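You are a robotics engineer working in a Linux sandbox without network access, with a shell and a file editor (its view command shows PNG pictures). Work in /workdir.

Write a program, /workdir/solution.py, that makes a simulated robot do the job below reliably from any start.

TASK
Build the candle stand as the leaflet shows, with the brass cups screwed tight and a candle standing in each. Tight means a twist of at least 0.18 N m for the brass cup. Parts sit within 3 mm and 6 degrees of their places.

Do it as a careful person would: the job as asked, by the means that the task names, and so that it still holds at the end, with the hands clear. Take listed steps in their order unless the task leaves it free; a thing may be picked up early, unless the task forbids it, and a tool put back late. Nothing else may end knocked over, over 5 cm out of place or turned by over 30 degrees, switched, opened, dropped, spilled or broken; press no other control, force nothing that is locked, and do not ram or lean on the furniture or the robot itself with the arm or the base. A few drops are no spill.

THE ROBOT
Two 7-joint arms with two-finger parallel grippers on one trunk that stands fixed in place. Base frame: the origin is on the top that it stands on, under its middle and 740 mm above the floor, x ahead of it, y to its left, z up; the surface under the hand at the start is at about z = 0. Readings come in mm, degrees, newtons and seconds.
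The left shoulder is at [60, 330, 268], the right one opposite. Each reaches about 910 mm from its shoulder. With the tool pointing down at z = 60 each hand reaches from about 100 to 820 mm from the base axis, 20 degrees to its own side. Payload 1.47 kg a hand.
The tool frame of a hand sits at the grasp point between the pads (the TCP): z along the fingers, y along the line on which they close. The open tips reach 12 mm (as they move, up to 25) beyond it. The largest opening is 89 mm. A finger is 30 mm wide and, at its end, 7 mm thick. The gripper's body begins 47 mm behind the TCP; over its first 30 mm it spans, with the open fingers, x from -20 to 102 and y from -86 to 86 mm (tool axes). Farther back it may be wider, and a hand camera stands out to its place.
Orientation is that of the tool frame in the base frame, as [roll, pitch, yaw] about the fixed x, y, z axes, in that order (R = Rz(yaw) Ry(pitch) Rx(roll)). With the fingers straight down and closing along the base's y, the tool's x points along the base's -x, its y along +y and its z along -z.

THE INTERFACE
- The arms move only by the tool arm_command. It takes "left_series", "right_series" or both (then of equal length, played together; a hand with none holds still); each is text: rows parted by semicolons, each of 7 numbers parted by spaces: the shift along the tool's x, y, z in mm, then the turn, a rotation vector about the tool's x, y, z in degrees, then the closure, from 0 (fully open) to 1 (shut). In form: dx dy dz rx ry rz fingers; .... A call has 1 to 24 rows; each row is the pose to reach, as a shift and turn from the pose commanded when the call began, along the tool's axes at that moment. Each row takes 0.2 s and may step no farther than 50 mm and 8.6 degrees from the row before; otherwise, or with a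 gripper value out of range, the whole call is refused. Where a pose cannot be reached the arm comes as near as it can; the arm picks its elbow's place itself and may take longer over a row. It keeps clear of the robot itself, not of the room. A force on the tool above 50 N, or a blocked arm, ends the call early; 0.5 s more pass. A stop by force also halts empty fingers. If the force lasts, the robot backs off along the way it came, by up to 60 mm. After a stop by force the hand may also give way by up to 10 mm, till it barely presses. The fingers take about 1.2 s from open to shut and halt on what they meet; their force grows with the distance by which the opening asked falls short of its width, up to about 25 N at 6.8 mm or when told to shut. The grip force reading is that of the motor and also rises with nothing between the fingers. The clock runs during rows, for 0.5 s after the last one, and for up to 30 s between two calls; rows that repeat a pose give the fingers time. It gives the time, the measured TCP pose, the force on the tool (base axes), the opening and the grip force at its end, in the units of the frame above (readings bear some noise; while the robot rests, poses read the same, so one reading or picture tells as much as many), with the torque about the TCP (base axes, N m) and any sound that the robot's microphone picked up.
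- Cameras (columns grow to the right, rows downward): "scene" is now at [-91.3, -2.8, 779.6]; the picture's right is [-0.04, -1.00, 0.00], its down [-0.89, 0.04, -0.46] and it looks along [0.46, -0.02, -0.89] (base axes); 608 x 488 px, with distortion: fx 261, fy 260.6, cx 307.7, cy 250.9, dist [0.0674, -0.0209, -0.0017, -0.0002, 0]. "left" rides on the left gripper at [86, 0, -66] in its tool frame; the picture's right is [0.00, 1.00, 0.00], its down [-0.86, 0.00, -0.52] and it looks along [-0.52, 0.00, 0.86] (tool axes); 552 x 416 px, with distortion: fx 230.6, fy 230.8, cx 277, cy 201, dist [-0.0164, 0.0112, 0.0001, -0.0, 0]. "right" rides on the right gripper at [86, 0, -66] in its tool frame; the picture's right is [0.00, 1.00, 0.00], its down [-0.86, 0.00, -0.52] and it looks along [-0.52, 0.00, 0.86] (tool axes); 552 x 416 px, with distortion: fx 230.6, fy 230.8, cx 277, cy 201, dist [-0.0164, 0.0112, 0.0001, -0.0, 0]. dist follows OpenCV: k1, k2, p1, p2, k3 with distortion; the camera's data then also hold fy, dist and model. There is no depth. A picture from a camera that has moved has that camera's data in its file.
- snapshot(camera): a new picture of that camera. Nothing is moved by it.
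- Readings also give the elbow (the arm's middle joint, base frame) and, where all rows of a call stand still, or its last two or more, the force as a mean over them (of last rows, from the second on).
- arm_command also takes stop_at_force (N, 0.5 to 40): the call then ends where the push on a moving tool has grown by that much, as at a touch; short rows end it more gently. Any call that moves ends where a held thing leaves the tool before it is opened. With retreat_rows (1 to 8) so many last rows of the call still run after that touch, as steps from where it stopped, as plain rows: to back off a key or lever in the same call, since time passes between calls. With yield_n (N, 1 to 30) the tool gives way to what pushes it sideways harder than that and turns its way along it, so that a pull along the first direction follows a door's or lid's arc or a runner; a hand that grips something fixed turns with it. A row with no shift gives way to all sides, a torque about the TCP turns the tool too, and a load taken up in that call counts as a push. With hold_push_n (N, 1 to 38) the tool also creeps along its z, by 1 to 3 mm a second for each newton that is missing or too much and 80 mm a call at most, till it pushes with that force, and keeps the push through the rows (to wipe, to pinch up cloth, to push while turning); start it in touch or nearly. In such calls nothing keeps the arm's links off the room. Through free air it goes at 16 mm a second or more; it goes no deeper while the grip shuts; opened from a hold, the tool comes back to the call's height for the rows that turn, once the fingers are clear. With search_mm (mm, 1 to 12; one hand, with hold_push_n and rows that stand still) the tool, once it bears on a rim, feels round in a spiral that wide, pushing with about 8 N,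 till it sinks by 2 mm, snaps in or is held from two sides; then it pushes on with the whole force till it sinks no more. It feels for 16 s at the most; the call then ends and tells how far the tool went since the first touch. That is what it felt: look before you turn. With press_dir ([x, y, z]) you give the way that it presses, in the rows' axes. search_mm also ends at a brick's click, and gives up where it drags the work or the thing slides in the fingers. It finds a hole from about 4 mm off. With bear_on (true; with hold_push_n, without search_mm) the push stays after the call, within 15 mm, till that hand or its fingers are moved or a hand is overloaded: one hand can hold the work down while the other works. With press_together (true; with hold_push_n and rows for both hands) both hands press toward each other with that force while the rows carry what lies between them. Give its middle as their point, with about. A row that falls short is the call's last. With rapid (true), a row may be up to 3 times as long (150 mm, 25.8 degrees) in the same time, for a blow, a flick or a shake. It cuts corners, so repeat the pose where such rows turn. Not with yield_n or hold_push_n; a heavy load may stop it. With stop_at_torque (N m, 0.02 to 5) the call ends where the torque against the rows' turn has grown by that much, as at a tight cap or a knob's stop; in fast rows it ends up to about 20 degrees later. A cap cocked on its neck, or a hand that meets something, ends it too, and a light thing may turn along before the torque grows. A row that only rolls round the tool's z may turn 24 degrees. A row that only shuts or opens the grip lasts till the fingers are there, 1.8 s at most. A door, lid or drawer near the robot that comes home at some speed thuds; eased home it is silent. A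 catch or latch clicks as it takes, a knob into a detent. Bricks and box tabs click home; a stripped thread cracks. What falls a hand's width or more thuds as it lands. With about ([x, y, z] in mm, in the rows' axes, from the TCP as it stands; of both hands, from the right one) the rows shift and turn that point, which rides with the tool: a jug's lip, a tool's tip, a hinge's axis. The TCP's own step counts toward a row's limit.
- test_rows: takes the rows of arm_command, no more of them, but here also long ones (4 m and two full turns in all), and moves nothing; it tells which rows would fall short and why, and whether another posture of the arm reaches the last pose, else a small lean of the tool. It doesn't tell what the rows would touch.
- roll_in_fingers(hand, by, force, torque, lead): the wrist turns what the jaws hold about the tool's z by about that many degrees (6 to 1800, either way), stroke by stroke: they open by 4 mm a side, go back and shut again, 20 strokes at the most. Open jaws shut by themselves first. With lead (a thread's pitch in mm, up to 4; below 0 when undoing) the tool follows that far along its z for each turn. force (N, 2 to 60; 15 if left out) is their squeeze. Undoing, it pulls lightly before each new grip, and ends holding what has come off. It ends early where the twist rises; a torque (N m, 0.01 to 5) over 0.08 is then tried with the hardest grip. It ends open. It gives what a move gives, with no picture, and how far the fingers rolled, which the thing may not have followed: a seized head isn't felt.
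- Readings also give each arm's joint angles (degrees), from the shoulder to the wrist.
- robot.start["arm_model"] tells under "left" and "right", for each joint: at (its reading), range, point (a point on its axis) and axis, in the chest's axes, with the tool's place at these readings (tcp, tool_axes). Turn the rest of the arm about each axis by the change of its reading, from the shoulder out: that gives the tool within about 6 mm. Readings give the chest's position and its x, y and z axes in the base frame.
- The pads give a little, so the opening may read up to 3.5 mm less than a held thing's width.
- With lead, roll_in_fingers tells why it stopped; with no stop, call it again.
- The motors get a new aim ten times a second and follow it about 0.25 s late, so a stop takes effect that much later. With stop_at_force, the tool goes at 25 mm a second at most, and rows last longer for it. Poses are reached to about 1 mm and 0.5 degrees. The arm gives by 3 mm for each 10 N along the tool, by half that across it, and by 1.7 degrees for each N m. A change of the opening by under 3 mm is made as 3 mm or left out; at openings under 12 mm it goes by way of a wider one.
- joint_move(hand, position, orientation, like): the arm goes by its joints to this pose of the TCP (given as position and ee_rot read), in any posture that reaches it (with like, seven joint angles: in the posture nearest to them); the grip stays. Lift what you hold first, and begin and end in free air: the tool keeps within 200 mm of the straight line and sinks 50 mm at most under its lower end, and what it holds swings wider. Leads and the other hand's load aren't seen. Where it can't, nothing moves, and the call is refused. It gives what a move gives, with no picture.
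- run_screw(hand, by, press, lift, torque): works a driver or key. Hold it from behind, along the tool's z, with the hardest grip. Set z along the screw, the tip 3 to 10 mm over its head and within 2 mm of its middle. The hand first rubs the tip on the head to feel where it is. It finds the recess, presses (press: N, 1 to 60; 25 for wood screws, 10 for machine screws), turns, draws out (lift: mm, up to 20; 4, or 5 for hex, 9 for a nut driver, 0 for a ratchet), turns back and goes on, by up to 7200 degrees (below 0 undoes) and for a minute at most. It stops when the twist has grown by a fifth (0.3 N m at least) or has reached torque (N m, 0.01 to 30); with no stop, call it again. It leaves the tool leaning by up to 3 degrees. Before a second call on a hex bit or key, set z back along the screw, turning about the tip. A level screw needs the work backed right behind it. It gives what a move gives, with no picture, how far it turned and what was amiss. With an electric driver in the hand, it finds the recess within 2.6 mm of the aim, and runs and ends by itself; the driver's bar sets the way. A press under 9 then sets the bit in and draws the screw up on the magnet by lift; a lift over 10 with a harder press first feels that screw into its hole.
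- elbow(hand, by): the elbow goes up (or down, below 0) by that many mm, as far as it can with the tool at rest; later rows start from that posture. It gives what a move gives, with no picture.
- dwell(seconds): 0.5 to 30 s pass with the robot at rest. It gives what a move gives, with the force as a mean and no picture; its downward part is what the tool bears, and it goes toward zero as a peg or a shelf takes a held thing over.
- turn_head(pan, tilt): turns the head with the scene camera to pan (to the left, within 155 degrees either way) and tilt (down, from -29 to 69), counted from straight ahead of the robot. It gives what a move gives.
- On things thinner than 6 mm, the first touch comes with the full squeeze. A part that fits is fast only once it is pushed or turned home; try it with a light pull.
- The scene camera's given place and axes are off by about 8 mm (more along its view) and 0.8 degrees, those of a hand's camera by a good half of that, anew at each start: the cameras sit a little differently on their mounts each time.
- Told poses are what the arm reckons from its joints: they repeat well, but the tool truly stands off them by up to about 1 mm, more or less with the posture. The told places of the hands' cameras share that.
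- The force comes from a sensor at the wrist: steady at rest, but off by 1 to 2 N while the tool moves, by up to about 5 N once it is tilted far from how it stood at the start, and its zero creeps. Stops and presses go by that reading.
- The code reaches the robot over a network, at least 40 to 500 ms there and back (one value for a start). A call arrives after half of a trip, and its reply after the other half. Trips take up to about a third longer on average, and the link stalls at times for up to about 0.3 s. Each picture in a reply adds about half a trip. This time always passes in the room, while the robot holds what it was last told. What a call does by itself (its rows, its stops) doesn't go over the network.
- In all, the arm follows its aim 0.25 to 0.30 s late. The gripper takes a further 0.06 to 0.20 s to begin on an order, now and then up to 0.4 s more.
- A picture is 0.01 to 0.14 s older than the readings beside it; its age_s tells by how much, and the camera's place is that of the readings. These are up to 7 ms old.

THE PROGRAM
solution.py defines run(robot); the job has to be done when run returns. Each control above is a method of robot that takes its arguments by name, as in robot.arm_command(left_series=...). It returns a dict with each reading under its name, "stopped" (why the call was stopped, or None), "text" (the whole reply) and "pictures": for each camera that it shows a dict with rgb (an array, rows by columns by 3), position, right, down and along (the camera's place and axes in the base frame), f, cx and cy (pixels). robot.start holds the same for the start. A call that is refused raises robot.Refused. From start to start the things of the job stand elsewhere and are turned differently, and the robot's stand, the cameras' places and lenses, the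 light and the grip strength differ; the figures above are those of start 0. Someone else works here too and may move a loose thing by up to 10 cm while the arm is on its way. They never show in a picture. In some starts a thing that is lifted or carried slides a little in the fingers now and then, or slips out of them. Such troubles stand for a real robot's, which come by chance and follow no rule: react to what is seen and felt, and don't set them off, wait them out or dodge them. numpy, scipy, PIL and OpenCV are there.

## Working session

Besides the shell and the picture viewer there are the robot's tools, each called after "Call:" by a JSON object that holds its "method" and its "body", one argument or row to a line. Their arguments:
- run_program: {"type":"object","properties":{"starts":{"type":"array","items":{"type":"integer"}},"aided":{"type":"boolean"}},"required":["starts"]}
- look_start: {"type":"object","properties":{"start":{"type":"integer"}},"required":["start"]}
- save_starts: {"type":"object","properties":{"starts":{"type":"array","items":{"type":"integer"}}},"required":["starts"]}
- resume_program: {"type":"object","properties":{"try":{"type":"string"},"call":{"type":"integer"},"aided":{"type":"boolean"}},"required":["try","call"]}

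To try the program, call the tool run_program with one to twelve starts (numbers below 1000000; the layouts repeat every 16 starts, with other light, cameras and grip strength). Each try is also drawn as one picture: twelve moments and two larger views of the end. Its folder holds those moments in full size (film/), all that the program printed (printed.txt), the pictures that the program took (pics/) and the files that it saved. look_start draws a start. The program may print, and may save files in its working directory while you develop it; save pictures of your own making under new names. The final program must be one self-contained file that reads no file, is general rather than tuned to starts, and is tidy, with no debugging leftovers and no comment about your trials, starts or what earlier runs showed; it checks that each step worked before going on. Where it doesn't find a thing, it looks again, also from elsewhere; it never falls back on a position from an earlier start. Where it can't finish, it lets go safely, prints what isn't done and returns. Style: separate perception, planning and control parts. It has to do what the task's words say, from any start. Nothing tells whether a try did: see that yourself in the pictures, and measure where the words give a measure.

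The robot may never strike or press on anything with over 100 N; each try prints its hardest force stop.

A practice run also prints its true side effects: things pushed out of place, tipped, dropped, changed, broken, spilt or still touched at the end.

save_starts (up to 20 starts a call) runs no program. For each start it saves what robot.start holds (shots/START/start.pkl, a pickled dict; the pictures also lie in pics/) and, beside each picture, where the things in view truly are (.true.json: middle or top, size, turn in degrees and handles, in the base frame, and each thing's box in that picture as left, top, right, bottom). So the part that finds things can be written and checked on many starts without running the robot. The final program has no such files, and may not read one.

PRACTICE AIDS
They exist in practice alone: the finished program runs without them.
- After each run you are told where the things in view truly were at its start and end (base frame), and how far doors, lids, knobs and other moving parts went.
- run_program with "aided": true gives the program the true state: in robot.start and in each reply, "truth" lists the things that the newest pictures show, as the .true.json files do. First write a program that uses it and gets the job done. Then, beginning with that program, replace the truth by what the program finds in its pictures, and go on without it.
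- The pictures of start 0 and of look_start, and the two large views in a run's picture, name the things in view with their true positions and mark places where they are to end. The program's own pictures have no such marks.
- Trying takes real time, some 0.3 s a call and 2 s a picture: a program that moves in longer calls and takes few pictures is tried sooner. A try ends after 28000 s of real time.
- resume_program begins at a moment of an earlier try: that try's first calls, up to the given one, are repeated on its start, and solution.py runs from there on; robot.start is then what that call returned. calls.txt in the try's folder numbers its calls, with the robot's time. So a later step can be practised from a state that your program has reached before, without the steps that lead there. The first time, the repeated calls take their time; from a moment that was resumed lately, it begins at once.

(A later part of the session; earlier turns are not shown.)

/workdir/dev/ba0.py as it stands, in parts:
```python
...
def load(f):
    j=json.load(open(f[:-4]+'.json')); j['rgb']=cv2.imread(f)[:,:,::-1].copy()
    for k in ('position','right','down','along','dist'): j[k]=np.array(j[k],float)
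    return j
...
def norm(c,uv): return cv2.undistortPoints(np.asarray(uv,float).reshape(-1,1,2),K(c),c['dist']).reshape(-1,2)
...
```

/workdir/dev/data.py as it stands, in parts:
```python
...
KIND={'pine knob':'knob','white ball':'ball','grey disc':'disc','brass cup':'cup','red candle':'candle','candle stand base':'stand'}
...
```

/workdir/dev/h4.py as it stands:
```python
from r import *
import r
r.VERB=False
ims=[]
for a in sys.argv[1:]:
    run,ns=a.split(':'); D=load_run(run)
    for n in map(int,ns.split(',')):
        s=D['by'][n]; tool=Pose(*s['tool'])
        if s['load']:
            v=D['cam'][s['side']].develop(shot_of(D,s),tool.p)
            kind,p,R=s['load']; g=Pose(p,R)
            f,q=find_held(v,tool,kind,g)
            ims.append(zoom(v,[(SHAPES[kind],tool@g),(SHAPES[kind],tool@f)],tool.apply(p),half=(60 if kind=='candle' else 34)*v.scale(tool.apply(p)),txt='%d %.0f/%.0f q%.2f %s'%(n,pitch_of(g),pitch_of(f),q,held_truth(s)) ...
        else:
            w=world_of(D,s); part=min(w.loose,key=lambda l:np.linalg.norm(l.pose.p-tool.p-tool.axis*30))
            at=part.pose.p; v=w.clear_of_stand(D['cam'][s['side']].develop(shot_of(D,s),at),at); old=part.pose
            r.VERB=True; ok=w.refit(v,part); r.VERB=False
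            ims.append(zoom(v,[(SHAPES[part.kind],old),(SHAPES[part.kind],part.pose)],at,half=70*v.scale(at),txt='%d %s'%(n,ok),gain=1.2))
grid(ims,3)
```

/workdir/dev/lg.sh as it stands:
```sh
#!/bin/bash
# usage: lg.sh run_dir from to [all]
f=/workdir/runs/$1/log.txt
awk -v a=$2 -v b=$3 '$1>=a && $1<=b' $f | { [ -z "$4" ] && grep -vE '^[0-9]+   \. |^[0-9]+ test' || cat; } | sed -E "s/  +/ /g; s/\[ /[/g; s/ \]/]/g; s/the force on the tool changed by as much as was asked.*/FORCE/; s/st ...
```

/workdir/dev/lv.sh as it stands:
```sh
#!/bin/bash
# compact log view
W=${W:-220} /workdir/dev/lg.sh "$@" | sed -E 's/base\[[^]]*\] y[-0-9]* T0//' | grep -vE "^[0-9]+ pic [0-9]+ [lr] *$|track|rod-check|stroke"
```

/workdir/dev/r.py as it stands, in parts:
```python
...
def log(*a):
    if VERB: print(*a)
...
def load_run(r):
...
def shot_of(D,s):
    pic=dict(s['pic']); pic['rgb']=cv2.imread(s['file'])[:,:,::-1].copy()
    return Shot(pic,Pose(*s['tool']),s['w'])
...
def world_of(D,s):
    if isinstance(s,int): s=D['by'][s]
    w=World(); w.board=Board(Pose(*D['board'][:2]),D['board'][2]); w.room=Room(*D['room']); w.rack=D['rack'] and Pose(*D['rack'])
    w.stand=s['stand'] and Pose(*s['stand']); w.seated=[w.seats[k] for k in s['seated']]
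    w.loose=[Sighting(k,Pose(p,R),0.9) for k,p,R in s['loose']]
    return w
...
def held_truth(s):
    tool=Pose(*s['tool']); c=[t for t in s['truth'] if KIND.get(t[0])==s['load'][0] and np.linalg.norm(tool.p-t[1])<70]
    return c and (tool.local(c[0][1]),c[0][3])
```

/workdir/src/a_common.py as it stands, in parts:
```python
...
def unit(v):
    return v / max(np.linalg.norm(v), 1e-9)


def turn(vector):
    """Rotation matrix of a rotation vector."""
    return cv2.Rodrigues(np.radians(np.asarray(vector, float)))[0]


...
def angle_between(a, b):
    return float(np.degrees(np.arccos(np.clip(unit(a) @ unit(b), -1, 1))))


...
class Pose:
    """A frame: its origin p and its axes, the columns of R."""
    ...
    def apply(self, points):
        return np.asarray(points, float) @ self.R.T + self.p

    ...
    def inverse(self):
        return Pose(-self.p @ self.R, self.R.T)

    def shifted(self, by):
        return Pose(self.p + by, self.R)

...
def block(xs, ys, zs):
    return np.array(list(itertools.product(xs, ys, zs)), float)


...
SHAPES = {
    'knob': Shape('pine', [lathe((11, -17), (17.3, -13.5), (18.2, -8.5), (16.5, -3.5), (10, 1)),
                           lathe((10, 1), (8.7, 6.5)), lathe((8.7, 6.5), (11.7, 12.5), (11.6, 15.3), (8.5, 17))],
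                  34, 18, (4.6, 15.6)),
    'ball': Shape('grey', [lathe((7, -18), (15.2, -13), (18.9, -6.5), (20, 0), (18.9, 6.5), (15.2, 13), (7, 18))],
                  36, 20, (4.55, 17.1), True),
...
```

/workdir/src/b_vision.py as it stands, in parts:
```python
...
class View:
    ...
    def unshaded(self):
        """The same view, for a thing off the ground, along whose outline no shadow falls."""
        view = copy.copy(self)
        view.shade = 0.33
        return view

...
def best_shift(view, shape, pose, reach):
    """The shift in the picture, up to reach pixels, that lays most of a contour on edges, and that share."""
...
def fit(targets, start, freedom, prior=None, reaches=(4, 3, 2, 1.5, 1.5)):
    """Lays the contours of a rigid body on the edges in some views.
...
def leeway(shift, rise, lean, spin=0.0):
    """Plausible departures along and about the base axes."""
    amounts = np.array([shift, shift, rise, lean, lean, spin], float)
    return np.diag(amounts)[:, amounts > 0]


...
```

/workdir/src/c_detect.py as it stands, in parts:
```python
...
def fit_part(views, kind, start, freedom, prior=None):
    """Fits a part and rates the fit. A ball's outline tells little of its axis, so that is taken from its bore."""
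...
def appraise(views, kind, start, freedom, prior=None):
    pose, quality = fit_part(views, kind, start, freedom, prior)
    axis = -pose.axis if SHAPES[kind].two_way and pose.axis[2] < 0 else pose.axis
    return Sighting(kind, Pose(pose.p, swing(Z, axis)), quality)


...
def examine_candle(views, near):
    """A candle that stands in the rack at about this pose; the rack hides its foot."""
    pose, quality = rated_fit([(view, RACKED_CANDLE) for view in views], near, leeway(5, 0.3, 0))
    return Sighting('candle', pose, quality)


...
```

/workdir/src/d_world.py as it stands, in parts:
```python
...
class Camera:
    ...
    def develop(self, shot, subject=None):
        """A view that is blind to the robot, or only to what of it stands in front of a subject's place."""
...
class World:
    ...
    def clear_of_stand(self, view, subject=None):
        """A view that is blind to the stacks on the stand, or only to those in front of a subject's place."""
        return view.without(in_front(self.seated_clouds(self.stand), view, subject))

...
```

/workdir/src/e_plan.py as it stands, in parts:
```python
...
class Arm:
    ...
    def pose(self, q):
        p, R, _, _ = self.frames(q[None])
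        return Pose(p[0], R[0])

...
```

View /workdir/dev/v.png

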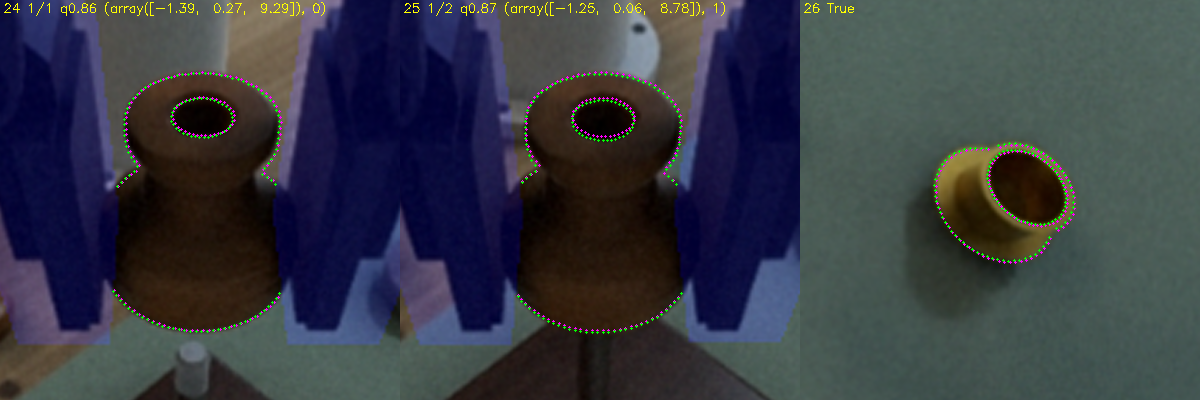

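```bash
cd /workdir/dev; python3 h4.py 013_start23:27,28
```

```text
refit knob [112.66 180.75  16.95] [-0.13  0.75 -0.  ] tilt 0/0 e 0.76 q 0.68
refit knob [112.95 180.02  16.96] [ 0.29 -0.74  0.  ] tilt 0/0 e 0.63 q 0.33
```

View /workdir/dev/v.png

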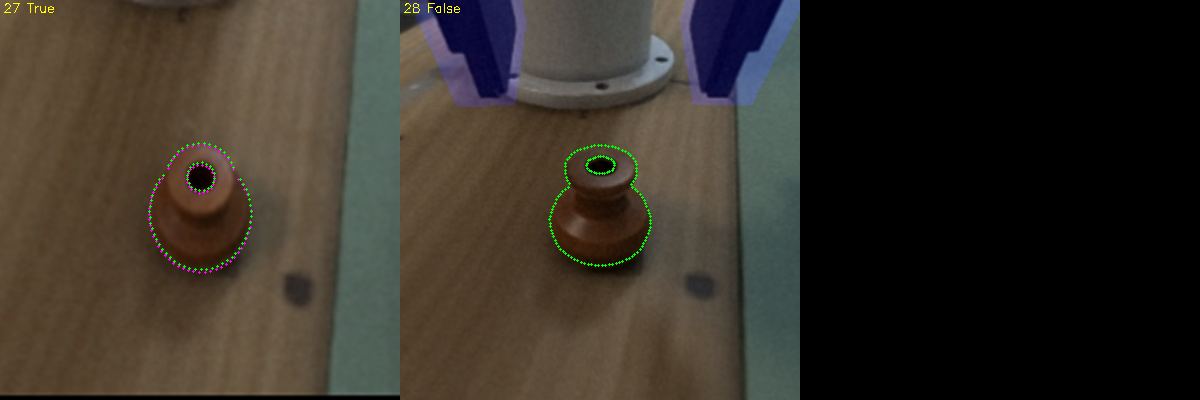

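```bash
cd /workdir/dev; cat data.py | head -40; cat > n1.py <<'E'
from r import *
import r
r.VERB=False
import re
rng=np.random.default_rng(0)
pos=[];neg=[]
def scores(w,view,kind,pose):
    view=w.clear_of_stand(view,pose.p)
    if kind=='candle' and pose.tilt<30: seen=examine_candle([view],pose)
    else:
        lean=8 if pose.tilt>0 or kind=='ball' else 0
        seen=appraise([view],kind,pose,leeway(5,0.15,lean))
    e=fit([(view.unshaded(),SHAPES[kind])],seen.pose,leeway(0.1,0,0),reaches=(1.5,))[1]
    return e,seen.quality,np.linalg.norm(seen.pose.p-pose.p)
for run in sorted(glob.glob('/workdir/runs/01[23]_start*'))[int(sys.argv[1])::2]:
    name=run.split('/')[-1]; D=load_run(name); L=open(run+'/log.txt').read().split('\n')
    for i,l in enumerate(L):
        if ' refit ' in l:
            n=int(re.search(r'pic (\d+)',L[i-1]).group(1)); s=D['by'][n]; w=world_of(D,s); tool=Pose(*s['tool'])
            kind=l.split()[2]
            part=min([p for p in w.loose if p.kind==kind],key=lambda l:np.linalg.norm((l.pose.p-tool.p)[:2]))
            v=D['cam'][s['side']].develop(shot_of(D,s),part.pose.p)
            tr=min([np.linalg.norm(np.array(t[1])-part.pose.p) for t in s['truth'] if KIND.get(t[0])==kind],default=99)
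            e,q,d=scores(w,v,kind,part.pose)
            pos.append((name,n,kind,e,q,d,tr))
            for k in range(3):
                a=rng.uniform(0,6.3); rad=rng.uniform(9,70); p=part.pose.shifted(np.array([np.cos(a),np.sin(a),0])*rad)
                e,q,d=scores(w,v,kind,p); neg.append((name,n,kind,e,q,d,rad))
pickle.dump((pos,neg),open('n1_%s.pkl'%sys.argv[1],'wb'))
E
(python3 n1.py 0 & python3 n1.py 1; wait); python3 - <<'E'
import pickle,numpy as np
pos=[];neg=[]
for k in '01':
    a,b=pickle.load(open(f'/workdir/dev/n1_{k}.pkl','rb')); pos+=a; neg+=b
print(len(pos),len(neg))
print('lowest pos'); 
for p in sorted(pos,key=lambda p:p[3]+p[4])[:34]: print(p[:3],np.round(p[3:],2))
print('highest neg')
for p in sorted([n for n in neg if n[5]<6],key=lambda p:-p[3])[:25]: print(p[:3],np.round(p[3:],2))
E
```

```text
import sys, glob, json, pickle, time, numpy as np, cv2, os
np.set_printoptions(precision=2,suppress=True,linewidth=220)
def source(parts=None):
    fs=sorted(glob.glob('/workdir/src/*.py'))
    return ''.join(open(f).read() for f in fs if parts is None or os.path.basename(f)[0] in parts)
def loadpic(f):
    j=json.load(open(f[:-4]+'.json')); j['rgb']=cv2.imread(f)[:,:,::-1].copy(); return j
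KIND={'pine knob':'knob','white ball':'ball','grey disc':'disc','brass cup':'cup','red candle':'candle','candle stand base':'stand'}
S6=(0,1,2,3,5,7,8,9,11,12,13,15)
def run6(s):
    L=pickle.load(open(f'/workdir/runs/006_start{s}/log.pkl','rb'))
    fs=sorted(glob.glob(f'/workdir/runs/006_start{s}/pics/*.png'))[3:]
    out=[]; truth={}
    for e,f in zip(L,fs):
        pic=dict(e[1]); pic['rgb']=cv2.imread(f)[:,:,::-1].copy()
        out.append(dict(cam=e[0],pic=pic,tcp=e[3:5] if len(e)>3 else None,w=e[5] if len(e)>3 else None))
        for t in e[2]:
            if t['name'] in KIND: truth[(t['name'],tuple(t['centre']))]=dict(t,kind=KIND[t['name']])
    return out,list(truth.values())
495 1485
lowest pos
('013_start20', 40, 'ball') [ 0.  0.  0. 71.]
('013_start18', 22, 'knob') [ 0.    0.    0.   53.44]
('013_start21', 31, 'knob') [  0.     0.     0.   244.08]
('013_start28', 34, 'ball') [1.000e-02 0.000e+00 0.000e+00 8.824e+01]
('013_start21', 18, 'knob') [2.00e-02 0.00e+00 1.83e+00 3.09e+01]
('013_start21', 35, 'knob') [0.3  0.16 2.25 8.  ]
('013_start41', 29, 'knob') [0.5  0.39 4.79 9.36]
('013_start23', 43, 'knob') [0.59 0.32 0.22 0.58]
('013_start23', 88, 'knob') [0.6  0.32 1.15 0.71]
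('013_start23', 58, 'knob') [0.62 0.31 0.48 0.59]
('013_start23', 73, 'knob') [0.6  0.34 0.68 0.59]
('013_start23', 133, 'knob') [0.62 0.34 0.81 0.91]
('013_start23', 28, 'knob') [0.63 0.33 0.79 0.83]
('013_start23', 118, 'knob') [0.64 0.34 0.49 0.41]
('013_start23', 103, 'knob') [0.63 0.36 0.91 0.85]
('013_start41', 31, 'knob') [0.62 0.43 0.25 1.45]
('012_start9', 30, 'knob') [0.6  0.49 0.91 0.53]
('013_start21', 50, 'knob') [0.59 0.58 1.55 3.59]
('013_start18', 54, 'ball') [0.63 0.57 0.61 1.04]
('013_start29', 18, 'knob') [0.75 0.53 0.65 0.53]
('012_start0', 16, 'knob') [0.71 0.58 1.06 1.25]
('013_start28', 28, 'knob') [0.73 0.6  0.18 1.25]
('012_start13', 18, 'knob') [0.77 0.58 0.77 1.76]
('013_start23', 42, 'knob') [0.7  0.65 0.52 0.1 ]
('013_start23', 102, 'knob') [0.71 0.65 0.4  0.46]
('013_start23', 57, 'knob') [0.71 0.66 0.49 0.17]
('013_start23', 117, 'knob') [0.7  0.66 0.41 0.2 ]
('012_start14', 60, 'disc') [0.72 0.67 0.15 0.76]
('013_start23', 87, 'knob') [0.73 0.66 0.53 0.26]
('013_start28', 86, 'candle') [0.72 0.68 0.94 0.87]
('013_start23', 132, 'knob') [0.74 0.67 0.75 0.47]
('013_start23', 72, 'knob') [0.75 0.66 0.5  0.24]
('013_start28', 87, 'candle') [0.68 0.74 1.05 0.35]
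('013_start24', 87, 'candle') [0.75 0.68 0.48 1.08]
highest neg
('013_start26', 91, 'candle') [ 0.83  0.84  3.06 66.46]
('013_start26', 90, 'candle') [ 0.73  0.88  1.45 59.34]
('012_start15', 93, 'candle') [ 0.54  0.5   1.97 10.46]
('012_start13', 53, 'ball') [ 0.51  0.48  3.09 67.23]
('013_start28', 122, 'candle') [0.47 0.52 3.52 9.18]
('013_start24', 75, 'cup') [0.39 0.35 2.52 9.12]
('012_start0', 88, 'candle') [ 0.39  0.    3.4  48.81]
('013_start24', 46, 'disc') [3.900e-01 5.000e-02 1.380e+00 5.181e+01]
('013_start26', 91, 'candle') [ 0.37  0.    2.37 55.92]
('012_start15', 76, 'cup') [ 0.37  0.    2.04 59.38]
('013_start22', 95, 'candle') [ 0.36  0.    2.4  59.34]
('013_start17', 95, 'candle') [ 0.36  0.    4.98 61.49]
('013_start21', 32, 'knob') [ 0.36  0.3   4.78 21.18]
('013_start17', 23, 'knob') [ 0.36  0.14  5.03 18.  ]
('012_start3', 36, 'ball') [0.35 0.3  3.16 9.3 ]
('013_start27', 72, 'cup') [ 0.35  0.32  2.6  10.69]
('013_start18', 15, 'knob') [ 0.35  0.16  2.34 10.38]
('012_start3', 47, 'disc') [ 0.34  0.18  2.68 19.37]
('013_start24', 87, 'candle') [ 0.33  0.    2.88 26.91]
('013_start27', 72, 'cup') [ 0.33  0.28  3.6  16.64]
('013_start41', 95, 'candle') [ 0.33  0.    3.73 68.48]
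('012_start13', 71, 'cup') [0.33 0.27 2.9  9.98]
('013_start41', 31, 'knob') [ 0.33  0.15  1.07 14.38]
('012_start14', 83, 'candle') [ 0.33  0.    4.99 52.4 ]
('013_start20', 15, 'knob') [0.32 0.17 1.71 9.89]
```

```bash
cd /workdir; W=200 dev/lv.sh 013_start21 90 420 | grep -vE "^[0-9]+ (best q|lower|off|engage)" | head -110
```

```text
91 pic 20 l  knob[419, 277, 26] y-102 T0
91 refit knob [419.9 277. 25.9] [0.5 -0.9 -0.1] tilt 0/0 e 0.92 q 0.90
101 pic 21 l  knob[247, -102, 221] y-157 T0
101 held knob [0.5 -0.4 9.4] [-0.2 -0.4 0.] pitch 0.0/1.2 q 0.78 at [248.1 -102.4 220.6] w 36.4 36.4
103 pic 22 l  knob[246, -104, 158] y-157 T1
103 held knob [0.5 -0.4 9.3] [0. 0.1 -0.] pitch 1.2/1.3 q 0.78 at [247.2 -104.9 158.1] w 36.4 36.4
108 pic 23 l  knob[246, -104, 128] y-157 T1
108 held knob [0.5 -0.6 9.4] [-0. -0.2 0.1] pitch 1.3/1.3 q 0.77 at [246.9 -104.6 128.1] w 36.4 36.4
114 pic 24 l  knob[246, -105, 54] y-155 T0
114 SEATED knob on the outer rod 0.0
115 FETCH knob [472.8 98.3 26.] tilt 0 right cost 2.0 lean 0 pitch 0 [0. 0. 9.6] True
124 pic 25 r  knob[472, 97, 26] y7 T0
124 refit knob [472.9 98.2 26.] [0.1 -0. 0.] tilt 0/0 e 0.99 q 0.98
126 pic 26 r  knob[472, 97, 26] y7 T0
126 refit knob [472.8 98.8 26.] [-0.1 0.6 -0.] tilt 0/0 e 0.95 q 0.94
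137 pic 27 r  knob[232, 93, 221] y-3 T0
137 held knob [1.2 0.5 9.4] [1. 0.5 -0.1] pitch 0.0/0.6 q 0.73 at [233.3 95.3 220.3] w 36.0 36.0
139 pic 28 r  knob[231, 95, 158] y-3 T1
139 held knob [1.2 0.6 9.3] [0. 0.1 -0.1] pitch 0.6/0.3 q 0.84 at [232.1 96.9 157.8] w 36.0 36.0
143 pic 29 r  knob[231, 94, 128] y-3 T1
143 held knob [1.4 0.5 9.2] [0.2 -0.1 -0.] pitch 0.3/0.5 q 0.79 at [232. 97.1 128.1] w 36.0 36.0
150 pic 30 r  knob[231, 95, 54] y0 T0
150 SEATED knob on the outer rod 0.5
151 FETCH knob [467.2 149.8 25.8] tilt 0 left cost 1.3 lean 0 pitch 0 [0. 0. 9.6] True
158 refit knob [467.2 149.8 25.8] [0. 0. 0.] tilt 0/0 e 0.00 q 0.00
158 SETBACK the knob is not where it was
158 FETCH knob [201.1 319.5 20.4] tilt 41 left cost 23.3 lean 34 pitch 75 [-0.2 0. 13.4] False
162 pic 32 l  knob[199, 319, 21] y64 T38
162 refit knob [200. 319.4 20.4] [-1.1 -0.1 -0.] tilt 41/37 e 0.87 q 0.84
164 pic 33 l  knob[199, 319, 21] y64 T38
164 refit knob [200.3 319.5 20.3] [0.3 0.1 -0.1] tilt 37/36 e 0.76 q 0.69
172 pic 34 l  knob[198, 320, 220] y64 T38
172 held knob [0.5 0.1 14.3] [0.6 0.1 0.6] pitch 74.9/81.6 q 0.84 at [199.3 319.8 218.8] w 36.4 36.4
190 FETCH knob [388. 75.7 27.2] tilt 90 left cost 13.6 lean 37 pitch 52 [-6.7 0. 10.4] True
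197 pic 35 l  knob[381, 78, 24] y72 T105
197 refit knob [390.1 75.1 27.2] [2.2 -0.6 -0.] tilt 90/91 e 0.30 q 0.16
197 noticed knob [380.8 79. 24.6] tilt 107 q 0.92
197 SETBACK the knob is not where it was
197 FETCH knob [380.8 79. 24.6] tilt 107 right cost 16.4 lean 55 pitch 52 [-6.7 0. 12.9] True
212 pic 36 r  knob[381, 78, 24] y72 T105
212 refit knob [382.9 78.9 24.6] [2.1 -0.1 -0.] tilt 107/110 e 0.94 q 0.94
213 pic 37 r  knob[381, 78, 24] y72 T105
213 refit knob [382.2 77.7 24.5] [-0.7 -1.2 -0.] tilt 110/104 e 0.81 q 0.75
224 pic 38 r  knob[241, -3, 227] y57 T1
224 held knob [-5.8 0.2 12.3] [0.6 0.2 -0.8] pitch 52.5/55.4 q 0.58 at [240.7 -3.6 226.9] w 36.4 36.4
224 SETBACK the knob has turned in the fingers
224 pic 39 r  knob[241, -3, 227] y57 T1
224 held knob [-5.9 0.1 12.4] [-0.1 -0.1 0.1] pitch 55.4/56.0 q 0.59 at [240.5 -3.5 226.9] w 36.4 36.4
244 FETCH knob [368.6 -4.1 27.2] tilt 90 right cost 12.7 lean 38 pitch 52 [-6.7 0. 10.4] True
251 pic 40 r  knob[365, -11, 24] y161 T105 board[387, -24, 15] y-90 T0
251 refit knob [366.2 -8.2 27.2] [-2.4 -4.1 0.] tilt 90/102 e 0.91 q 0.90
251 SETBACK something is in the way of the knob
251 FETCH knob [366.2 -8.2 27.2] tilt 102 left cost 15.8 lean 50 pitch 52 [-6.7 0. 10.4] True
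266 pic 41 l  knob[365, -11, 24] y161 T105 board[387, -24, 15] y-90 T0
266 refit knob [365.7 -10.7 27.2] [-0.6 -2.6 -0.] tilt 102/106 e 0.94 q 0.93
268 pic 42 l  knob[365, -11, 24] y161 T105 board[387, -24, 15] y-90 T0
268 refit knob [365.6 -10.5 27.1] [-0. 0.3 -0.] tilt 106/106 e 0.77 q 0.81
280 pic 43 l  knob[236, -5, 230] y58 T1
280 held knob [-8. -0.3 12.5] [-1.2 -0.3 1.7] pitch 52.5/55.2 q 0.63 at [235.9 -4.8 228.8] w 36.4 36.4
280 SETBACK the knob has turned in the fingers
280 pic 44 l  knob[236, -5, 230] y58 T1
280 held knob [-7.9 -0.3 12.5] [0.1 -0.1 0.] pitch 55.2/55.7 q 0.62 at [236. -4.7 228.7] w 36.4 36.4
300 FETCH knob [368.6 15.5 27.2] tilt 90 left cost 12.8 lean 37 pitch 52 [-6.7 0. 10.4] True
308 pic 45 l  knob[361, 19, 24] y41 T105
308 refit knob [362.2 20.3 27.2] [-6.5 4.8 0.] tilt 90/74 e 0.86 q 0.83
308 noticed knob [361.9 20.4 24.6] tilt 109 q 0.94
308 SETBACK the knob is not where it was
308 FETCH knob [361.9 20.4 24.6] tilt 109 left cost 20.8 lean 4 pitch 105 [-8.2 0. 12.3] False
317 pic 46 l  knob[361, 19, 24] y41 T105
317 refit knob [362.2 20. 24.6] [0.3 -0.4 -0.] tilt 109/110 e 0.89 q 0.90
319 pic 47 l  knob[361, 19, 24] y41 T105
319 refit knob [362. 19.8 24.5] [-0.2 -0.2 -0.1] tilt 110/105 e 0.74 q 0.81
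327 pic 48 l  knob[362, 20, 218] y41 T105
327 held knob [-6.9 -0.3 12.3] [1. -0.3 0.1] pitch 105.1/104.3 q 0.96 at [363. 19. 217.9] w 36.4 36.4
343 FETCH knob [388.6 76.4 27.2] tilt 90 right cost 13.5 lean 45 pitch 45 [-6. 0. 11.1] True
354 pic 49 r  knob[384, 77, 24] y73 T105
354 refit knob [385.5 77.8 27.2] [-3.1 1.4 0.] tilt 90/77 e 0.84 q 0.83
356 pic 50 r  knob[384, 77, 24] y73 T105
356 refit knob [385.5 76.2 27.2] [0.1 -1.5 0.] tilt 77/82 e 0.59 q 0.58
366 pic 51 r  knob[237, -5, 227] y75 T23
366 held knob [-5.3 0.3 12.1] [0.5 0.3 1.3] pitch 45.2/70.8 q 0.67 at [237.9 -5.3 225.3] w 36.4 36.4
366 SETBACK the knob has turned in the fingers
366 pic 52 r  knob[237, -5, 227] y75 T23
366 held knob [-5.7 0.5 12.6] [-0.4 0.2 0.4] pitch 70.8/71.1 q 0.69 at [237.5 -5.7 225.3] w 36.4 36.4
385 FETCH knob [368.4 -3.8 27.2] tilt 90 right cost 19.3 lean 8 pitch 82 [-8.4 0. 9.] False
392 pic 53 r  knob[360, -4, 24] y103 T105 board[387, -24, 15] y-90 T0
392 refit knob [362.1 -2.7 27.2] [-6.3 1.1 -0.] tilt 90/101 e 0.74 q 0.83
392 noticed knob [360.7 -2.8 24.2] tilt 110 q 0.95
392 SETBACK the knob is not where it was
```

```bash
cd /workdir; grep -n "FETCH disc" runs/013_start29/log.txt | cut -c1-150; t=$(grep "FETCH disc" runs/013_start29/log.txt | head -1 | cut -d' ' -f1); W=200 dev/lv.sh 013_start29 $t $((t+75)) | head -70
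```

```text
247:272 FETCH disc [56.9 85.8  9.9] tilt 0 right cost 4.6 lean 7 pitch 7 [-0.   0.  17.7] True
357:418 FETCH disc [ 224.2 -395.1   19.2] tilt 0 right cost 8.2 lean 15 pitch 15 [ 0.   0.  18.7] True
272 FETCH disc [56.9 85.8 9.9] tilt 0 right cost 4.6 lean 7 pitch 7 [-0. 0. 17.7] True
279 pic 47 r  disc[55, 85, 10] y-100 T0
279 refit disc [55. 85.4 9.9] [-2. -0.4 0.] tilt 0/0 e 0.92 q 0.96
282 pic 48 r  disc[55, 85, 10] y-100 T0
282 refit disc [56.6 86. 9.8] [1.6 0.5 -0.] tilt 0/0 e 0.89 q 0.86
294 pic 49 r  disc[241, -32, 220] y-85 T2 knob[239, -36, 54] y109 T0
294 held disc [-0.2 -0.3 19.8] [0.1 -0.3 1.5] pitch 7.5/19.3 q 0.60 at [239.2 -35.2 210.4] w 45.6 45.6
296 pic 50 r  disc[241, -32, 200] y-85 T13 knob[239, -36, 54] y109 T0
296 held disc [-0.8 -0.2 20.] [-0.6 0.1 0.2] pitch 19.3/18.6 q 0.60 at [238. -36.3 190.8] w 45.6 45.6
301 engage 5.9
301 pic 51 r  disc[241, -31, 169] y-85 T12 knob[239, -36, 54] y109 T0
301 held disc [-0.9 -0.3 20.1] [-0.1 -0. 0.1] pitch 18.6/19.3 q 0.59 at [237.7 -35.8 160.1] w 45.6 45.6
301 off [0. 0.2]
303 lower: rest 61.3 of 71.0 True
306 lower: rest 61.3 of 71.0 True
309 lower: rest 61.2 of 71.0 True
313 lower: rest 61.3 of 71.0 True
317 pic 52 r  knob[239, -36, 54] y109 T0
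317 best q 0.50 None
317 SETBACK the disc on the middle rod is not in its place
317 pic 53 r  knob[239, -36, 54] y109 T0
317 best q 0.50 None
```

```bash
cd /workdir/dev; python3 h4.py 013_start29:49,50,51
```

```text
(no output)
```

View /workdir/dev/v.png

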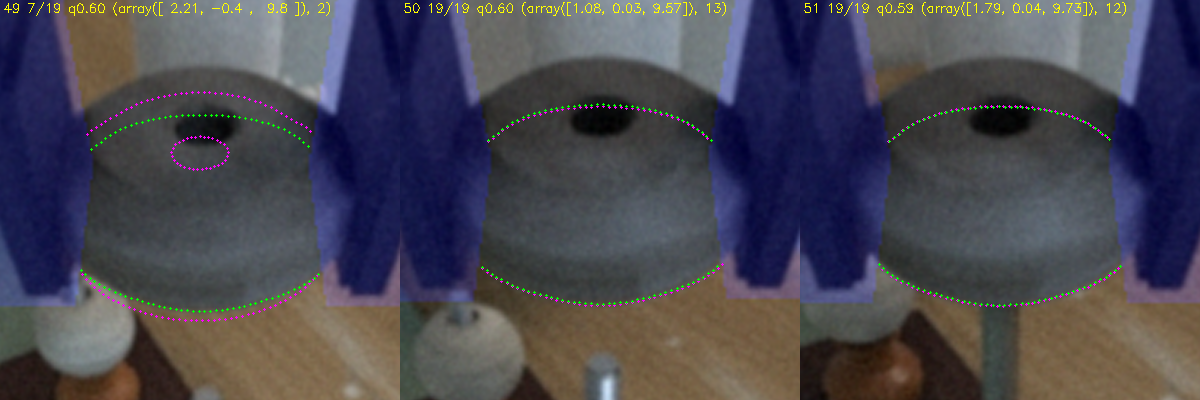

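```bash
cd /workdir; W=200 dev/lv.sh 013_start29 279 294 all; cd dev; cat h5.py; python3 h5.py 013 | awk '{print}' | head -150
```

```text
279 . 148 arm_c r [58.7, 87.0, 229.4] w 66.4 F [-0.2, -0.2, 0.4] q [88 -6 0 122 5 69 40] 
279 pic 47 r  disc[55, 85, 10] y-100 T0
279 refit disc [55. 85.4 9.9] [-2. -0.4 0.] tilt 0/0 e 0.92 q 0.96
282 . 150 arm_c r [56.1, 87.3, 82.3] w 66.4 F [-0.9, -0.4, 0.2] q [87 7 2 134 7 45 38] 
282 pic 48 r  disc[55, 85, 10] y-100 T0
282 refit disc [56.6 86. 9.8] [1.6 0.5 -0.] tilt 0/0 e 0.89 q 0.86
286 . 152 arm_c r [58.1, 87.7, 27.8] w 66.4 F [-0.6, -0.2, 0.5] q [90 15 -1 135 9 36 36] {force: 6}
288 . 153 arm_c r [58.3, 88.0, 27.9] w 45.6 F [0.2, -0.6, 3.0] q [90 15 -1 135 9 36 36] 
290 . 154 arm_c r [58.6, 87.3, 82.5] w 45.6 F [-0.6, -0.3, 0.0] q [89 7 -1 134 8 45 37] 
292 . 155 arm_c r [57.8, 87.2, 229.9] w 45.6 F [-0.6, 0.1, -0.1] q [87 -6 1 122 6 69 40] 
294 . 156 joint r [240.9, -33.0, 230.0] w 45.6 F [-0.8, 0.0, -0.2] q [57 -17 1 133 1 72 -1] 
294 test every row is in reach
294 pic 49 r  disc[241, -32, 220] y-85 T2 knob[239, -36, 54] y109 T0
294 held disc [-0.2 -0.3 19.8] [0.1 -0.3 1.5] pitch 7.5/19.3 q 0.60 at [239.2 -35.2 210.4] w 45.6 45.6
from r import *
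import r
r.VERB=False
for run in sorted(glob.glob('/workdir/runs/%s_start*'%sys.argv[1])):
    D=load_run(run.split('/')[-1]); prev=None; out=[]
    for s in D['shots']:
        if s['load'] and not (prev and prev['load']):
            t=held_truth(s); tool=Pose(*s['tool']); kind,p,R=s['load']
            if t:
                d=t[0]-p; T=(tool@Pose(p,R)).tilt
                out.append('%d%s %.1f,%.1f,%.1f T%d/%.0f w%.1f'%(s['n'],kind[0:2],*d,t[1],T,s['w']))
        prev=s
    print(run[-7:],' | '.join(out))
start17 19kn -0.1,-1.0,0.2 T0/0 w35.9 | 25kn 0.8,-0.0,-0.9 T0/0 w34.8 | 31kn -1.1,0.8,-0.2 T0/0 w36.4 | 37ba -1.1,0.1,0.5 T0/0 w38.7 | 43ba -0.3,-0.1,-1.2 T0/0 w39.5 | 49di -0.8,0.3,-0.2 T0/0 w47.6 | 55ba 0.2,-0.4,-0.3 T1/0 w38.0 | 61di 1.7,-0.3,-0.2 T0/0 w45.5 | 67cu -1.0,-0.9,0.4 T0/0 w28.3 | 73cu 0.1,-0.2,-0.6 T0/0 w27.6 | 79cu -0.2,-0.7,-0.1 T0/0 w28.3 | 85ca -0.9,0.4,-0.6 T0/0 w21.3 | 91ca -1.1,0.1,-1.0 T0/0 w21.6 | 97ca -0.9,0.9,0.1 T1/0 w21.6
start18 17kn -0.4,-0.6,0.2 T0/0 w36.4 | 25kn 0.3,-0.0,0.7 T1/0 w36.4 | 31kn -0.0,-0.5,-0.7 T1/0 w34.9 | 37ba -0.7,0.6,-0.9 T0/0 w39.3 | 43ba -0.8,0.1,-1.2 T0/0 w39.6 | 49di -0.8,-0.6,-0.9 T0/0 w47.6 | 55ba -0.7,0.3,0.1 T0/0 w39.6
start20 17kn -0.7,-0.8,0.3 T0/0 w34.8 | 23kn -0.4,-0.3,0.3 T0/0 w35.9 | 29kn -0.7,0.2,1.1 T3/0 w36.3 | 35ba -0.7,-0.3,-1.0 T1/0 w39.6 | 44ba 0.1,1.2,-0.5 T0/0 w39.6 | 50di -1.6,-1.3,-0.2 T0/0 w46.6 | 56ba 0.9,0.3,-1.1 T1/0 w38.1 | 62di -1.2,0.8,-0.6 T0/0 w45.5 | 68cu -0.5,-0.2,0.1 T0/0 w28.5 | 74cu -0.6,0.1,1.1 T0/0 w28.5 | 80cu -0.0,0.4,-0.2 T0/0 w28.5 | 86cu 0.8,0.6,-0.4 T0/0 w28.1 | 92ca -1.3,0.3,-1.2 T0/0 w21.5 | 98ca -1.0,0.4,-0.9 T1/0 w21.5 | 104ca -1.4,1.4,0.1 T0/0 w21.1
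start21 21kn -0.9,0.5,-0.3 T0/0 w36.4 | 27kn -1.5,-0.4,-0.7 T0/0 w36.0 | 34kn -1.1,-0.0,0.5 T38/36 w36.4 | 38kn 0.7,-0.4,-1.2 T1/0 w36.4 | 43kn -2.1,-0.0,0.9 T1/0 w36.4 | 48kn -0.3,0.1,0.0 T105/104 w36.4 | 51kn -1.2,-0.3,0.7 T23/0 w36.4
start22 19kn -0.7,0.3,-0.5 T0/0 w36.0 | 25kn -0.8,-0.3,0.1 T1/0 w35.2 | 31kn -0.8,0.0,-0.2 T1/0 w35.6 | 37ba -0.2,0.6,-0.3 T0/0 w39.6 | 43ba -0.8,-0.3,-0.1 T0/0 w38.0 | 49di -1.6,-0.5,-0.6 T1/0 w45.6 | 55ba -1.6,-0.3,0.5 T0/0 w39.2 | 61di -1.8,-0.5,-0.0 T0/0 w45.6 | 67cu -0.7,0.7,1.1 T0/0 w28.8 | 73cu 0.4,-0.1,0.2 T0/0 w28.8 | 79cu -1.2,0.5,-0.0 T0/0 w28.8 | 85ca -1.3,-0.5,-1.0 T0/0 w21.6 | 91ca -0.8,-0.3,-0.8 T0/0 w21.6 | 97ca -0.5,1.3,-0.8 T0/0 w21.6
start23 17kn 0.5,0.1,0.3 T0/0 w36.5 | 23kn -0.8,-0.2,-0.9 T0/0 w35.8
start24 17kn -0.7,-0.6,-0.3 T1/0 w36.3 | 23kn -0.6,-0.6,-0.5 T0/0 w34.8 | 29kn -0.4,-0.4,0.0 T1/0 w36.3 | 35ba -0.5,-0.1,-0.2 T0/0 w38.9 | 41ba -1.0,0.2,0.4 T0/0 w38.9 | 47di -0.3,-0.1,-0.0 T1/0 w48.1 | 53ba -0.7,-0.1,0.8 T0/0 w38.1 | 59di -1.7,-0.7,1.0 T0/0 w46.6 | 65cu -0.3,-0.3,-0.5 T0/0 w28.1 | 71cu -1.1,0.7,0.5 T0/0 w28.5 | 77cu -0.5,0.6,-0.6 T0/0 w28.5 | 83ca -0.6,1.3,-0.4 T1/0 w21.5 | 89ca -0.0,-0.2,-0.4 T0/0 w21.5 | 95ca -0.5,1.1,-1.3 T1/0 w21.5
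start26 19kn -0.2,-0.0,0.1 T0/0 w36.0 | 25kn -0.8,0.2,-0.9 T1/0 w36.3 | 31kn -2.3,-0.5,-0.7 T1/0 w34.6 | 37ba -0.1,-0.4,-0.5 T0/0 w38.3 | 43ba 0.4,0.9,0.0 T0/0 w39.3 | 49di 1.1,0.1,-0.0 T0/0 w45.9 | 55ba 0.6,0.2,-1.3 T1/0 w38.3 | 61di -2.1,-0.1,0.3 T0/0 w47.9 | 68cu -0.8,-0.6,-0.6 T0/0 w28.1 | 74cu 1.8,0.9,-0.0 T0/0 w28.4 | 80cu 0.3,-0.9,0.8 T0/0 w28.1 | 86ca -0.4,0.1,-1.2 T0/0 w21.4 | 92ca 0.3,0.3,0.1 T0/0 w21.4 | 98ca 0.2,0.9,-0.0 T0/0 w21.4
start27 17kn -0.2,-0.1,0.2 T1/0 w34.8 | 23kn -0.3,-1.2,-0.3 T0/0 w34.8 | 29kn -1.5,0.3,0.4 T0/0 w35.2 | 35ba -1.2,-0.3,-0.4 T0/0 w38.0 | 41ba -1.3,0.1,-0.4 T1/0 w39.2 | 47di 0.0,0.0,-0.6 T0/0 w47.6 | 53ba -1.6,-0.6,0.4 T99/81 w36.0 | 56ba 0.4,0.2,0.5 T179/0 w39.6 | 62di 0.7,-0.4,0.1 T1/0 w46.8 | 68cu 0.1,-0.2,-0.1 T0/0 w28.0 | 74cu -1.3,-1.0,0.6 T0/0 w28.4 | 80cu 1.6,-0.4,0.8 T0/0 w28.0 | 86ca 0.0,-0.1,-1.1 T1/0 w21.6 | 92ca -0.2,-0.4,-0.4 T0/0 w21.6 | 98ca -0.7,1.2,-1.0 T1/0 w21.6
start28 17kn -0.3,-0.8,-0.3 T1/0 w34.8 | 23kn -1.5,-1.1,-3.0 T3/0 w34.8 | 29kn 0.1,-0.6,-0.7 T0/0 w34.8 | 38ba -0.2,-0.3,-1.9 T1/0 w38.0 | 44ba -0.6,0.1,-0.2 T0/0 w38.0 | 50di -1.7,0.1,-0.2 T0/0 w47.6 | 58ba 0.6,-0.2,0.6 T2/0 w38.4 | 64di -1.5,-0.3,-0.6 T1/0 w47.2 | 70cu 0.1,0.3,0.4 T0/0 w28.8 | 76cu 1.0,0.2,0.7 T0/0 w28.4 | 82cu 0.9,0.4,-1.2 T0/0 w28.8 | 88ca -0.6,0.4,1.9 T0/0 w21.6 | 94ca -0.7,-0.7,-1.1 T0/0 w21.6 | 115ca -2.0,0.4,-0.9 T0/0 w21.2 | 124ca -4.2,0.1,3.2 T0/0 w21.2
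start29 19kn 1.1,-0.6,0.4 T0/0 w35.2 | 25kn -1.3,-0.4,-0.8 T1/0 w36.4 | 31kn -0.2,0.1,-0.2 T0/0 w35.2 | 37ba -0.7,-0.8,0.3 T0/0 w37.6 | 43ba -1.7,0.2,0.1 T0/0 w38.8 | 49di 2.5,-0.4,-8.4 T2/0 w45.6 | 78di -0.9,1.3,0.2 T1/0 w48.0 | 84ba -1.4,0.7,-0.6 T1/0 w39.6
start41 19kn 0.1,-0.9,-0.9 T0/0 w36.0 | 25kn 1.1,-0.7,0.5 T1/0 w35.3 | 32kn -0.4,-0.3,0.4 T0/0 w36.4 | 40ba 0.1,0.6,-0.5 T0/0 w39.2 | 46ba -1.1,0.2,0.0 T1/0 w39.2 | 52di -0.5,0.8,-0.2 T1/0 w46.8 | 58ba -1.9,0.1,-0.5 T80/80 w36.0 | 61ba -1.5,-0.5,-0.2 T2/0 w39.6 | 67di -0.2,0.4,-0.9 T1/0 w48.1 | 73cu 1.5,-0.6,-0.8 T0/0 w28.4 | 79cu 0.6,0.7,0.2 T0/0 w28.4 | 85cu 1.2,0.3,-1.1 T0/0 w28.4 | 91ca 0.0,0.2,-0.3 T0/0 w21.6 | 97ca -0.8,0.3,-0.2 T1/0 w21.6 | 103ca -0.8,0.5,-0.1 T0/0 w21.2
```

```bash
cd /workdir/dev; cat c5.sh; cat c5.py; cat h8.py
```

```text
(python3 c5.py 0 &  python3 c5.py 1; wait)
python3 - <<'F'
import pickle,numpy as np
a,b=[pickle.load(open('/tmp/res%d.pkl'%k,'rb')) for k in (0,1)]
for kind in ('ball','candle','cup','disc','knob'):
    out=[]
    for name in ('none','slide3','slide7','aside4','turn12','both'):
        v=np.array(a[kind,name]+b[kind,name]); bad=(v[:,0]>2.6)|(v[:,2]>7); w=v[v[:,0].argmax()]
        out.append('%s %.1f/%.1f(%d:%d) bad %d'%(name,np.median(v[:,0]),w[0],w[4],w[5],bad.sum()))
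    print(kind,len(v),' | '.join(out))
F
# in-hand fit under synthetic slides: the expected grip is put off, the picture is the real one
from r import *
import r
r.VERB=False
rng=np.random.default_rng(1); res={}
for run in sorted(glob.glob('/workdir/runs/012_start*'))[int(sys.argv[1])::2]:
    D=load_run(run.split('/')[-1]); prev=None
    for s in D['shots']:
        first=s['load'] and not (prev and prev['load']); prev=s
        if not first: continue
        t=held_truth(s); tool=Pose(*s['tool']); kind,p,R=s['load']
        if not t: continue
        v=D['cam'][s['side']].develop(shot_of(D,s),tool.p); dn=-Z@tool.R; lv=np.cross(Y,dn)
        for name,sh,rot in (('none',0*Z,0),('slide3',dn*3,0),('slide7',dn*7,0),('aside4',lv*4*rng.choice([-1,1]),0),('turn12',0*Z,12*rng.choice([-1,1])),('both',dn*4,10*rng.choice([-1,1]))):
            g=Pose(t[0]*(1,0,1)-sh,turn(Y*rot)@R); f,q=find_held(v,tool,kind,g)
            h=SHAPES[kind].height/2; d=tool.R@(f.apply(-Z*h)-Pose(t[0],R).apply(-Z*h))
            res.setdefault((kind,name),[]).append((np.hypot(*d[:2]),abs(d[2]),angle_between(f.axis,R[:,2]),q,int(run.split("start")[1]),s["n"]))
pickle.dump(res,open("/tmp/res%s.pkl"%sys.argv[1],"wb"))
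for k,v in []:
    v=np.array(v); print(*k,len(v),'lat med %.1f max %.1f | z med %.1f max %.1f | ang med %.1f max %.1f | qmin %.2f'%(np.median(v[:,0]),v[:,0].max(),np.median(v[:,1]),v[:,1].max(),np.median(v[:,2]),v[:,2].max(),v[:,3].min()))
from r import *
import r
r.VERB=False
E=[]
for run in sorted(glob.glob('/workdir/runs/%s_start*'%sys.argv[1])):
    D=load_run(run.split('/')[-1]); out=[]; prev=None
    for s in D['shots']:
        if s['load'] and s['load'][0]==sys.argv[2]:
            t=held_truth(s); tool=Pose(*s['tool']); kind,p,R=s['load']
            if not t: continue
            g=prev or Pose(p,R)
            v=D['cam'][s['side']].develop(shot_of(D,s),tool.p)
            f,q=find_held(v,tool,kind,g); prev=f
            d=f.p-t[0]; E.append([*d,(tool@f).tilt-t[1]])
            out.append('%d T%d/%.0f q%.2f %.1f,%.1f,%.1f'%(s['n'],t[1],(tool@f).tilt,q,*d))
        else: prev=None
    if len(sys.argv)>3: print(run[-7:],' | '.join(out))
print(np.mean(E,0).round(2),np.std(E,0).round(2),np.abs(E).max(0).round(1))
```

```bash
cd /workdir/dev; cat > c7.py <<'E'
# in-hand fit under synthetic slides in all directions
from r import *
import r
r.VERB=False
if len(sys.argv)>2: exec(open(sys.argv[2]).read())
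rng=np.random.default_rng(1); res={}
for run in (sorted(glob.glob('/workdir/runs/013_start*'))+sorted(glob.glob('/workdir/runs/012_start*'))[:2])[int(sys.argv[1])::2]:
    D=load_run(run.split('/')[-1]); prev=None
    for s in D['shots']:
        first=s['load'] and not (prev and prev['load']); prev=s
        if not first: continue
        t=held_truth(s); tool=Pose(*s['tool']); kind,p,R=s['load']
        if not t or np.linalg.norm(t[0]-p)>2.6 or abs(t[1]-(tool@Pose(p,R)).tilt)>4 and t[1]<150: continue
        v=D['cam'][s['side']].develop(shot_of(D,s),tool.p); h=SHAPES[kind].height/2
        ref=Pose(p,R)
        for name,size in (('none',0),('4',4),('8',8)):
            a=rng.uniform(0,6.283); sh=size*np.array([np.cos(a),0,np.sin(a)]); rot=rng.uniform(-8,8)*(size>0)
            g=Pose(ref.p-sh,turn(Y*rot)@ref.R); t0=time.time(); f,q=find_held(v,tool,kind,g)
            if size==0:
                t1=Pose(t[0]*(1,0,1)+(0.6,0,0.2),R); d=tool.R@(f.apply(-Z*h)-t1.apply(-Z*h))
                if np.linalg.norm(f.p-p)<3 and angle_between(f.axis,R[:,2])<4: ref=f
            else: d=tool.R@(f.apply(-Z*h)-ref.apply(-Z*h))
            res.setdefault((kind,name),[]).append((np.hypot(*d[:2]),abs(d[2]),angle_between(f.axis,ref.axis),q,int(run.split("start")[1]),s["n"],np.degrees(a),time.time()-t0))
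pickle.dump(res,open("/tmp/res%s.pkl"%sys.argv[1],"wb"))
E
cat > c7.sh <<'E'
(python3 c7.py 0 $1 &  python3 c7.py 1 $1; wait)
python3 - <<'F'
import pickle,numpy as np
a,b=[pickle.load(open('/tmp/res%d.pkl'%k,'rb')) for k in (0,1)]
for kind in ('ball','candle','cup','disc','knob'):
    out=[]
    for name in ('none','4','8'):
        v=np.array(a[kind,name]+b[kind,name]); bad=(v[:,0]>2.8)|(v[:,2]>7); w=v[v[:,0].argmax()]
        out.append('%s lat %.1f/%.1f(%d:%d a%d) ang %.1f/%.0f bad %d'%(name,np.median(v[:,0]),w[0],w[4],w[5],w[6],np.median(v[:,2]),v[:,2].max(),bad.sum()))
    print(kind,len(v),' | '.join(out),'t %.2f'%v[:,7].mean())
F
E
cat > fh1.py <<'E'
def find_held(view, tool, kind, expected):
    view, shape, start = view.unshaded(), SHAPES[kind], tool @ expected
    (x, y, z), still = tool.R.T, np.zeros(3)
    level = unit(np.cross(y, Z))
    down = np.cross(y, level)

    def fitted(guess, aside, slide, lean):
        freedom = np.array([[*level * aside, *still], [*down * slide, *still], [*y * 0.3, *still],
                            [*still, *y * lean], [*still, *x * (2 if kind == 'ball' else 0.5)]]).T
        return fit_part([view], kind, guess, freedom, start)

    def merit(found):
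        pose, quality = found
        return quality - 0.012 * np.linalg.norm(pose.p - start.p) - 0.003 * angle_between(pose.axis, start.axis)

    near = fitted(start, 2, 0.15, 3)
    if merit(near) < 0.88:
        shifts = [shift for shift in block(range(-12, 13, 3), (0,), range(-12, 13, 3)) @ tool.R.T if np.linalg.norm(shift) < 13]
        guesses = [Pose(start.p + shift, turn(y * lean) @ start.R)
                   for shift in shifts for lean in ((0,) if kind == 'ball' else (0, -10, 10, -22, 22, -40, 40))]
        guesses.sort(key=lambda guess: -merit((guess, best_shift(view, shape, guess, 3.0)[1])))
        far = max((fitted(guess, FREE, FREE, 10) for guess in guesses[:6]), key=merit)
        near = far if merit(far) > merit(near) + 0.03 else near
    return tool.inverse() @ near[0], near[1]
FREE=3
E
time bash c7.sh; time bash c7.sh fh1.py
```

```text
ball 37 none lat 0.7/2.5(26:55 a39) ang 0.0/0 bad 0 | 4 lat 0.9/12.0(18:55 a165) ang 1.4/32 bad 9 | 8 lat 2.3/10.6(29:37 a308) ang 5.6/20 bad 26 t 0.14
candle 30 none lat 1.2/5.4(28:94 a42) ang 0.0/1 bad 2 | 4 lat 1.3/3.8(28:115 a266) ang 2.8/6 bad 1 | 8 lat 2.1/6.9(17:85 a54) ang 3.6/11 bad 11 t 0.09
cup 31 none lat 1.1/2.5(0:71 a49) ang 0.0/0 bad 0 | 4 lat 1.2/6.2(28:70 a242) ang 1.2/5 bad 7 | 8 lat 3.4/12.8(0:77 a262) ang 3.2/8 bad 17 t 0.28
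disc 22 none lat 0.9/2.3(17:61 a213) ang 0.0/4 bad 0 | 4 lat 3.0/4.5(26:49 a261) ang 3.2/17 bad 14 | 8 lat 1.8/11.0(26:61 a214) ang 7.0/41 bad 14 t 0.12
knob 43 none lat 0.7/3.8(41:32 a297) ang 0.0/7 bad 1 | 4 lat 0.8/5.8(27:29 a135) ang 1.7/11 bad 4 | 8 lat 1.2/15.5(41:32 a271) ang 3.1/41 bad 18 t 0.27
ball 37 none lat 0.8/2.5(26:55 a39) ang 0.0/1 bad 0 | 4 lat 0.4/3.7(41:46 a42) ang 0.7/7 bad 3 | 8 lat 0.4/12.6(18:55 a230) ang 0.7/33 bad 6 t 0.18
candle 30 none lat 1.1/2.4(27:98 a245) ang 0.0/3 bad 0 | 4 lat 0.4/3.8(28:115 a266) ang 1.0/5 bad 2 | 8 lat 0.6/7.4(17:97 a276) ang 1.1/4 bad 2 t 0.29
cup 31 none lat 1.0/2.5(0:71 a49) ang 0.0/0 bad 0 | 4 lat 0.3/1.9(22:73 a69) ang 0.2/3 bad 0 | 8 lat 0.3/2.8(17:73 a315) ang 0.2/3 bad 0 t 1.03
disc 22 none lat 0.9/2.3(17:61 a213) ang 0.0/2 bad 0 | 4 lat 0.9/3.8(20:50 a135) ang 0.7/3 bad 4 | 8 lat 0.8/5.2(24:59 a152) ang 0.7/3 bad 2 t 0.45
knob 43 none lat 0.7/3.8(41:32 a297) ang 0.0/7 bad 1 | 4 lat 0.1/1.3(21:48 a212) ang 0.3/7 bad 0 | 8 lat 0.1/5.0(21:38 a300) ang 0.3/7 bad 2 t 1.00
real	0m51.086s
user	1m29.296s
sys	0m0.497s

real	2m33.563s
user	4m30.819s
sys	0m0.373s
```

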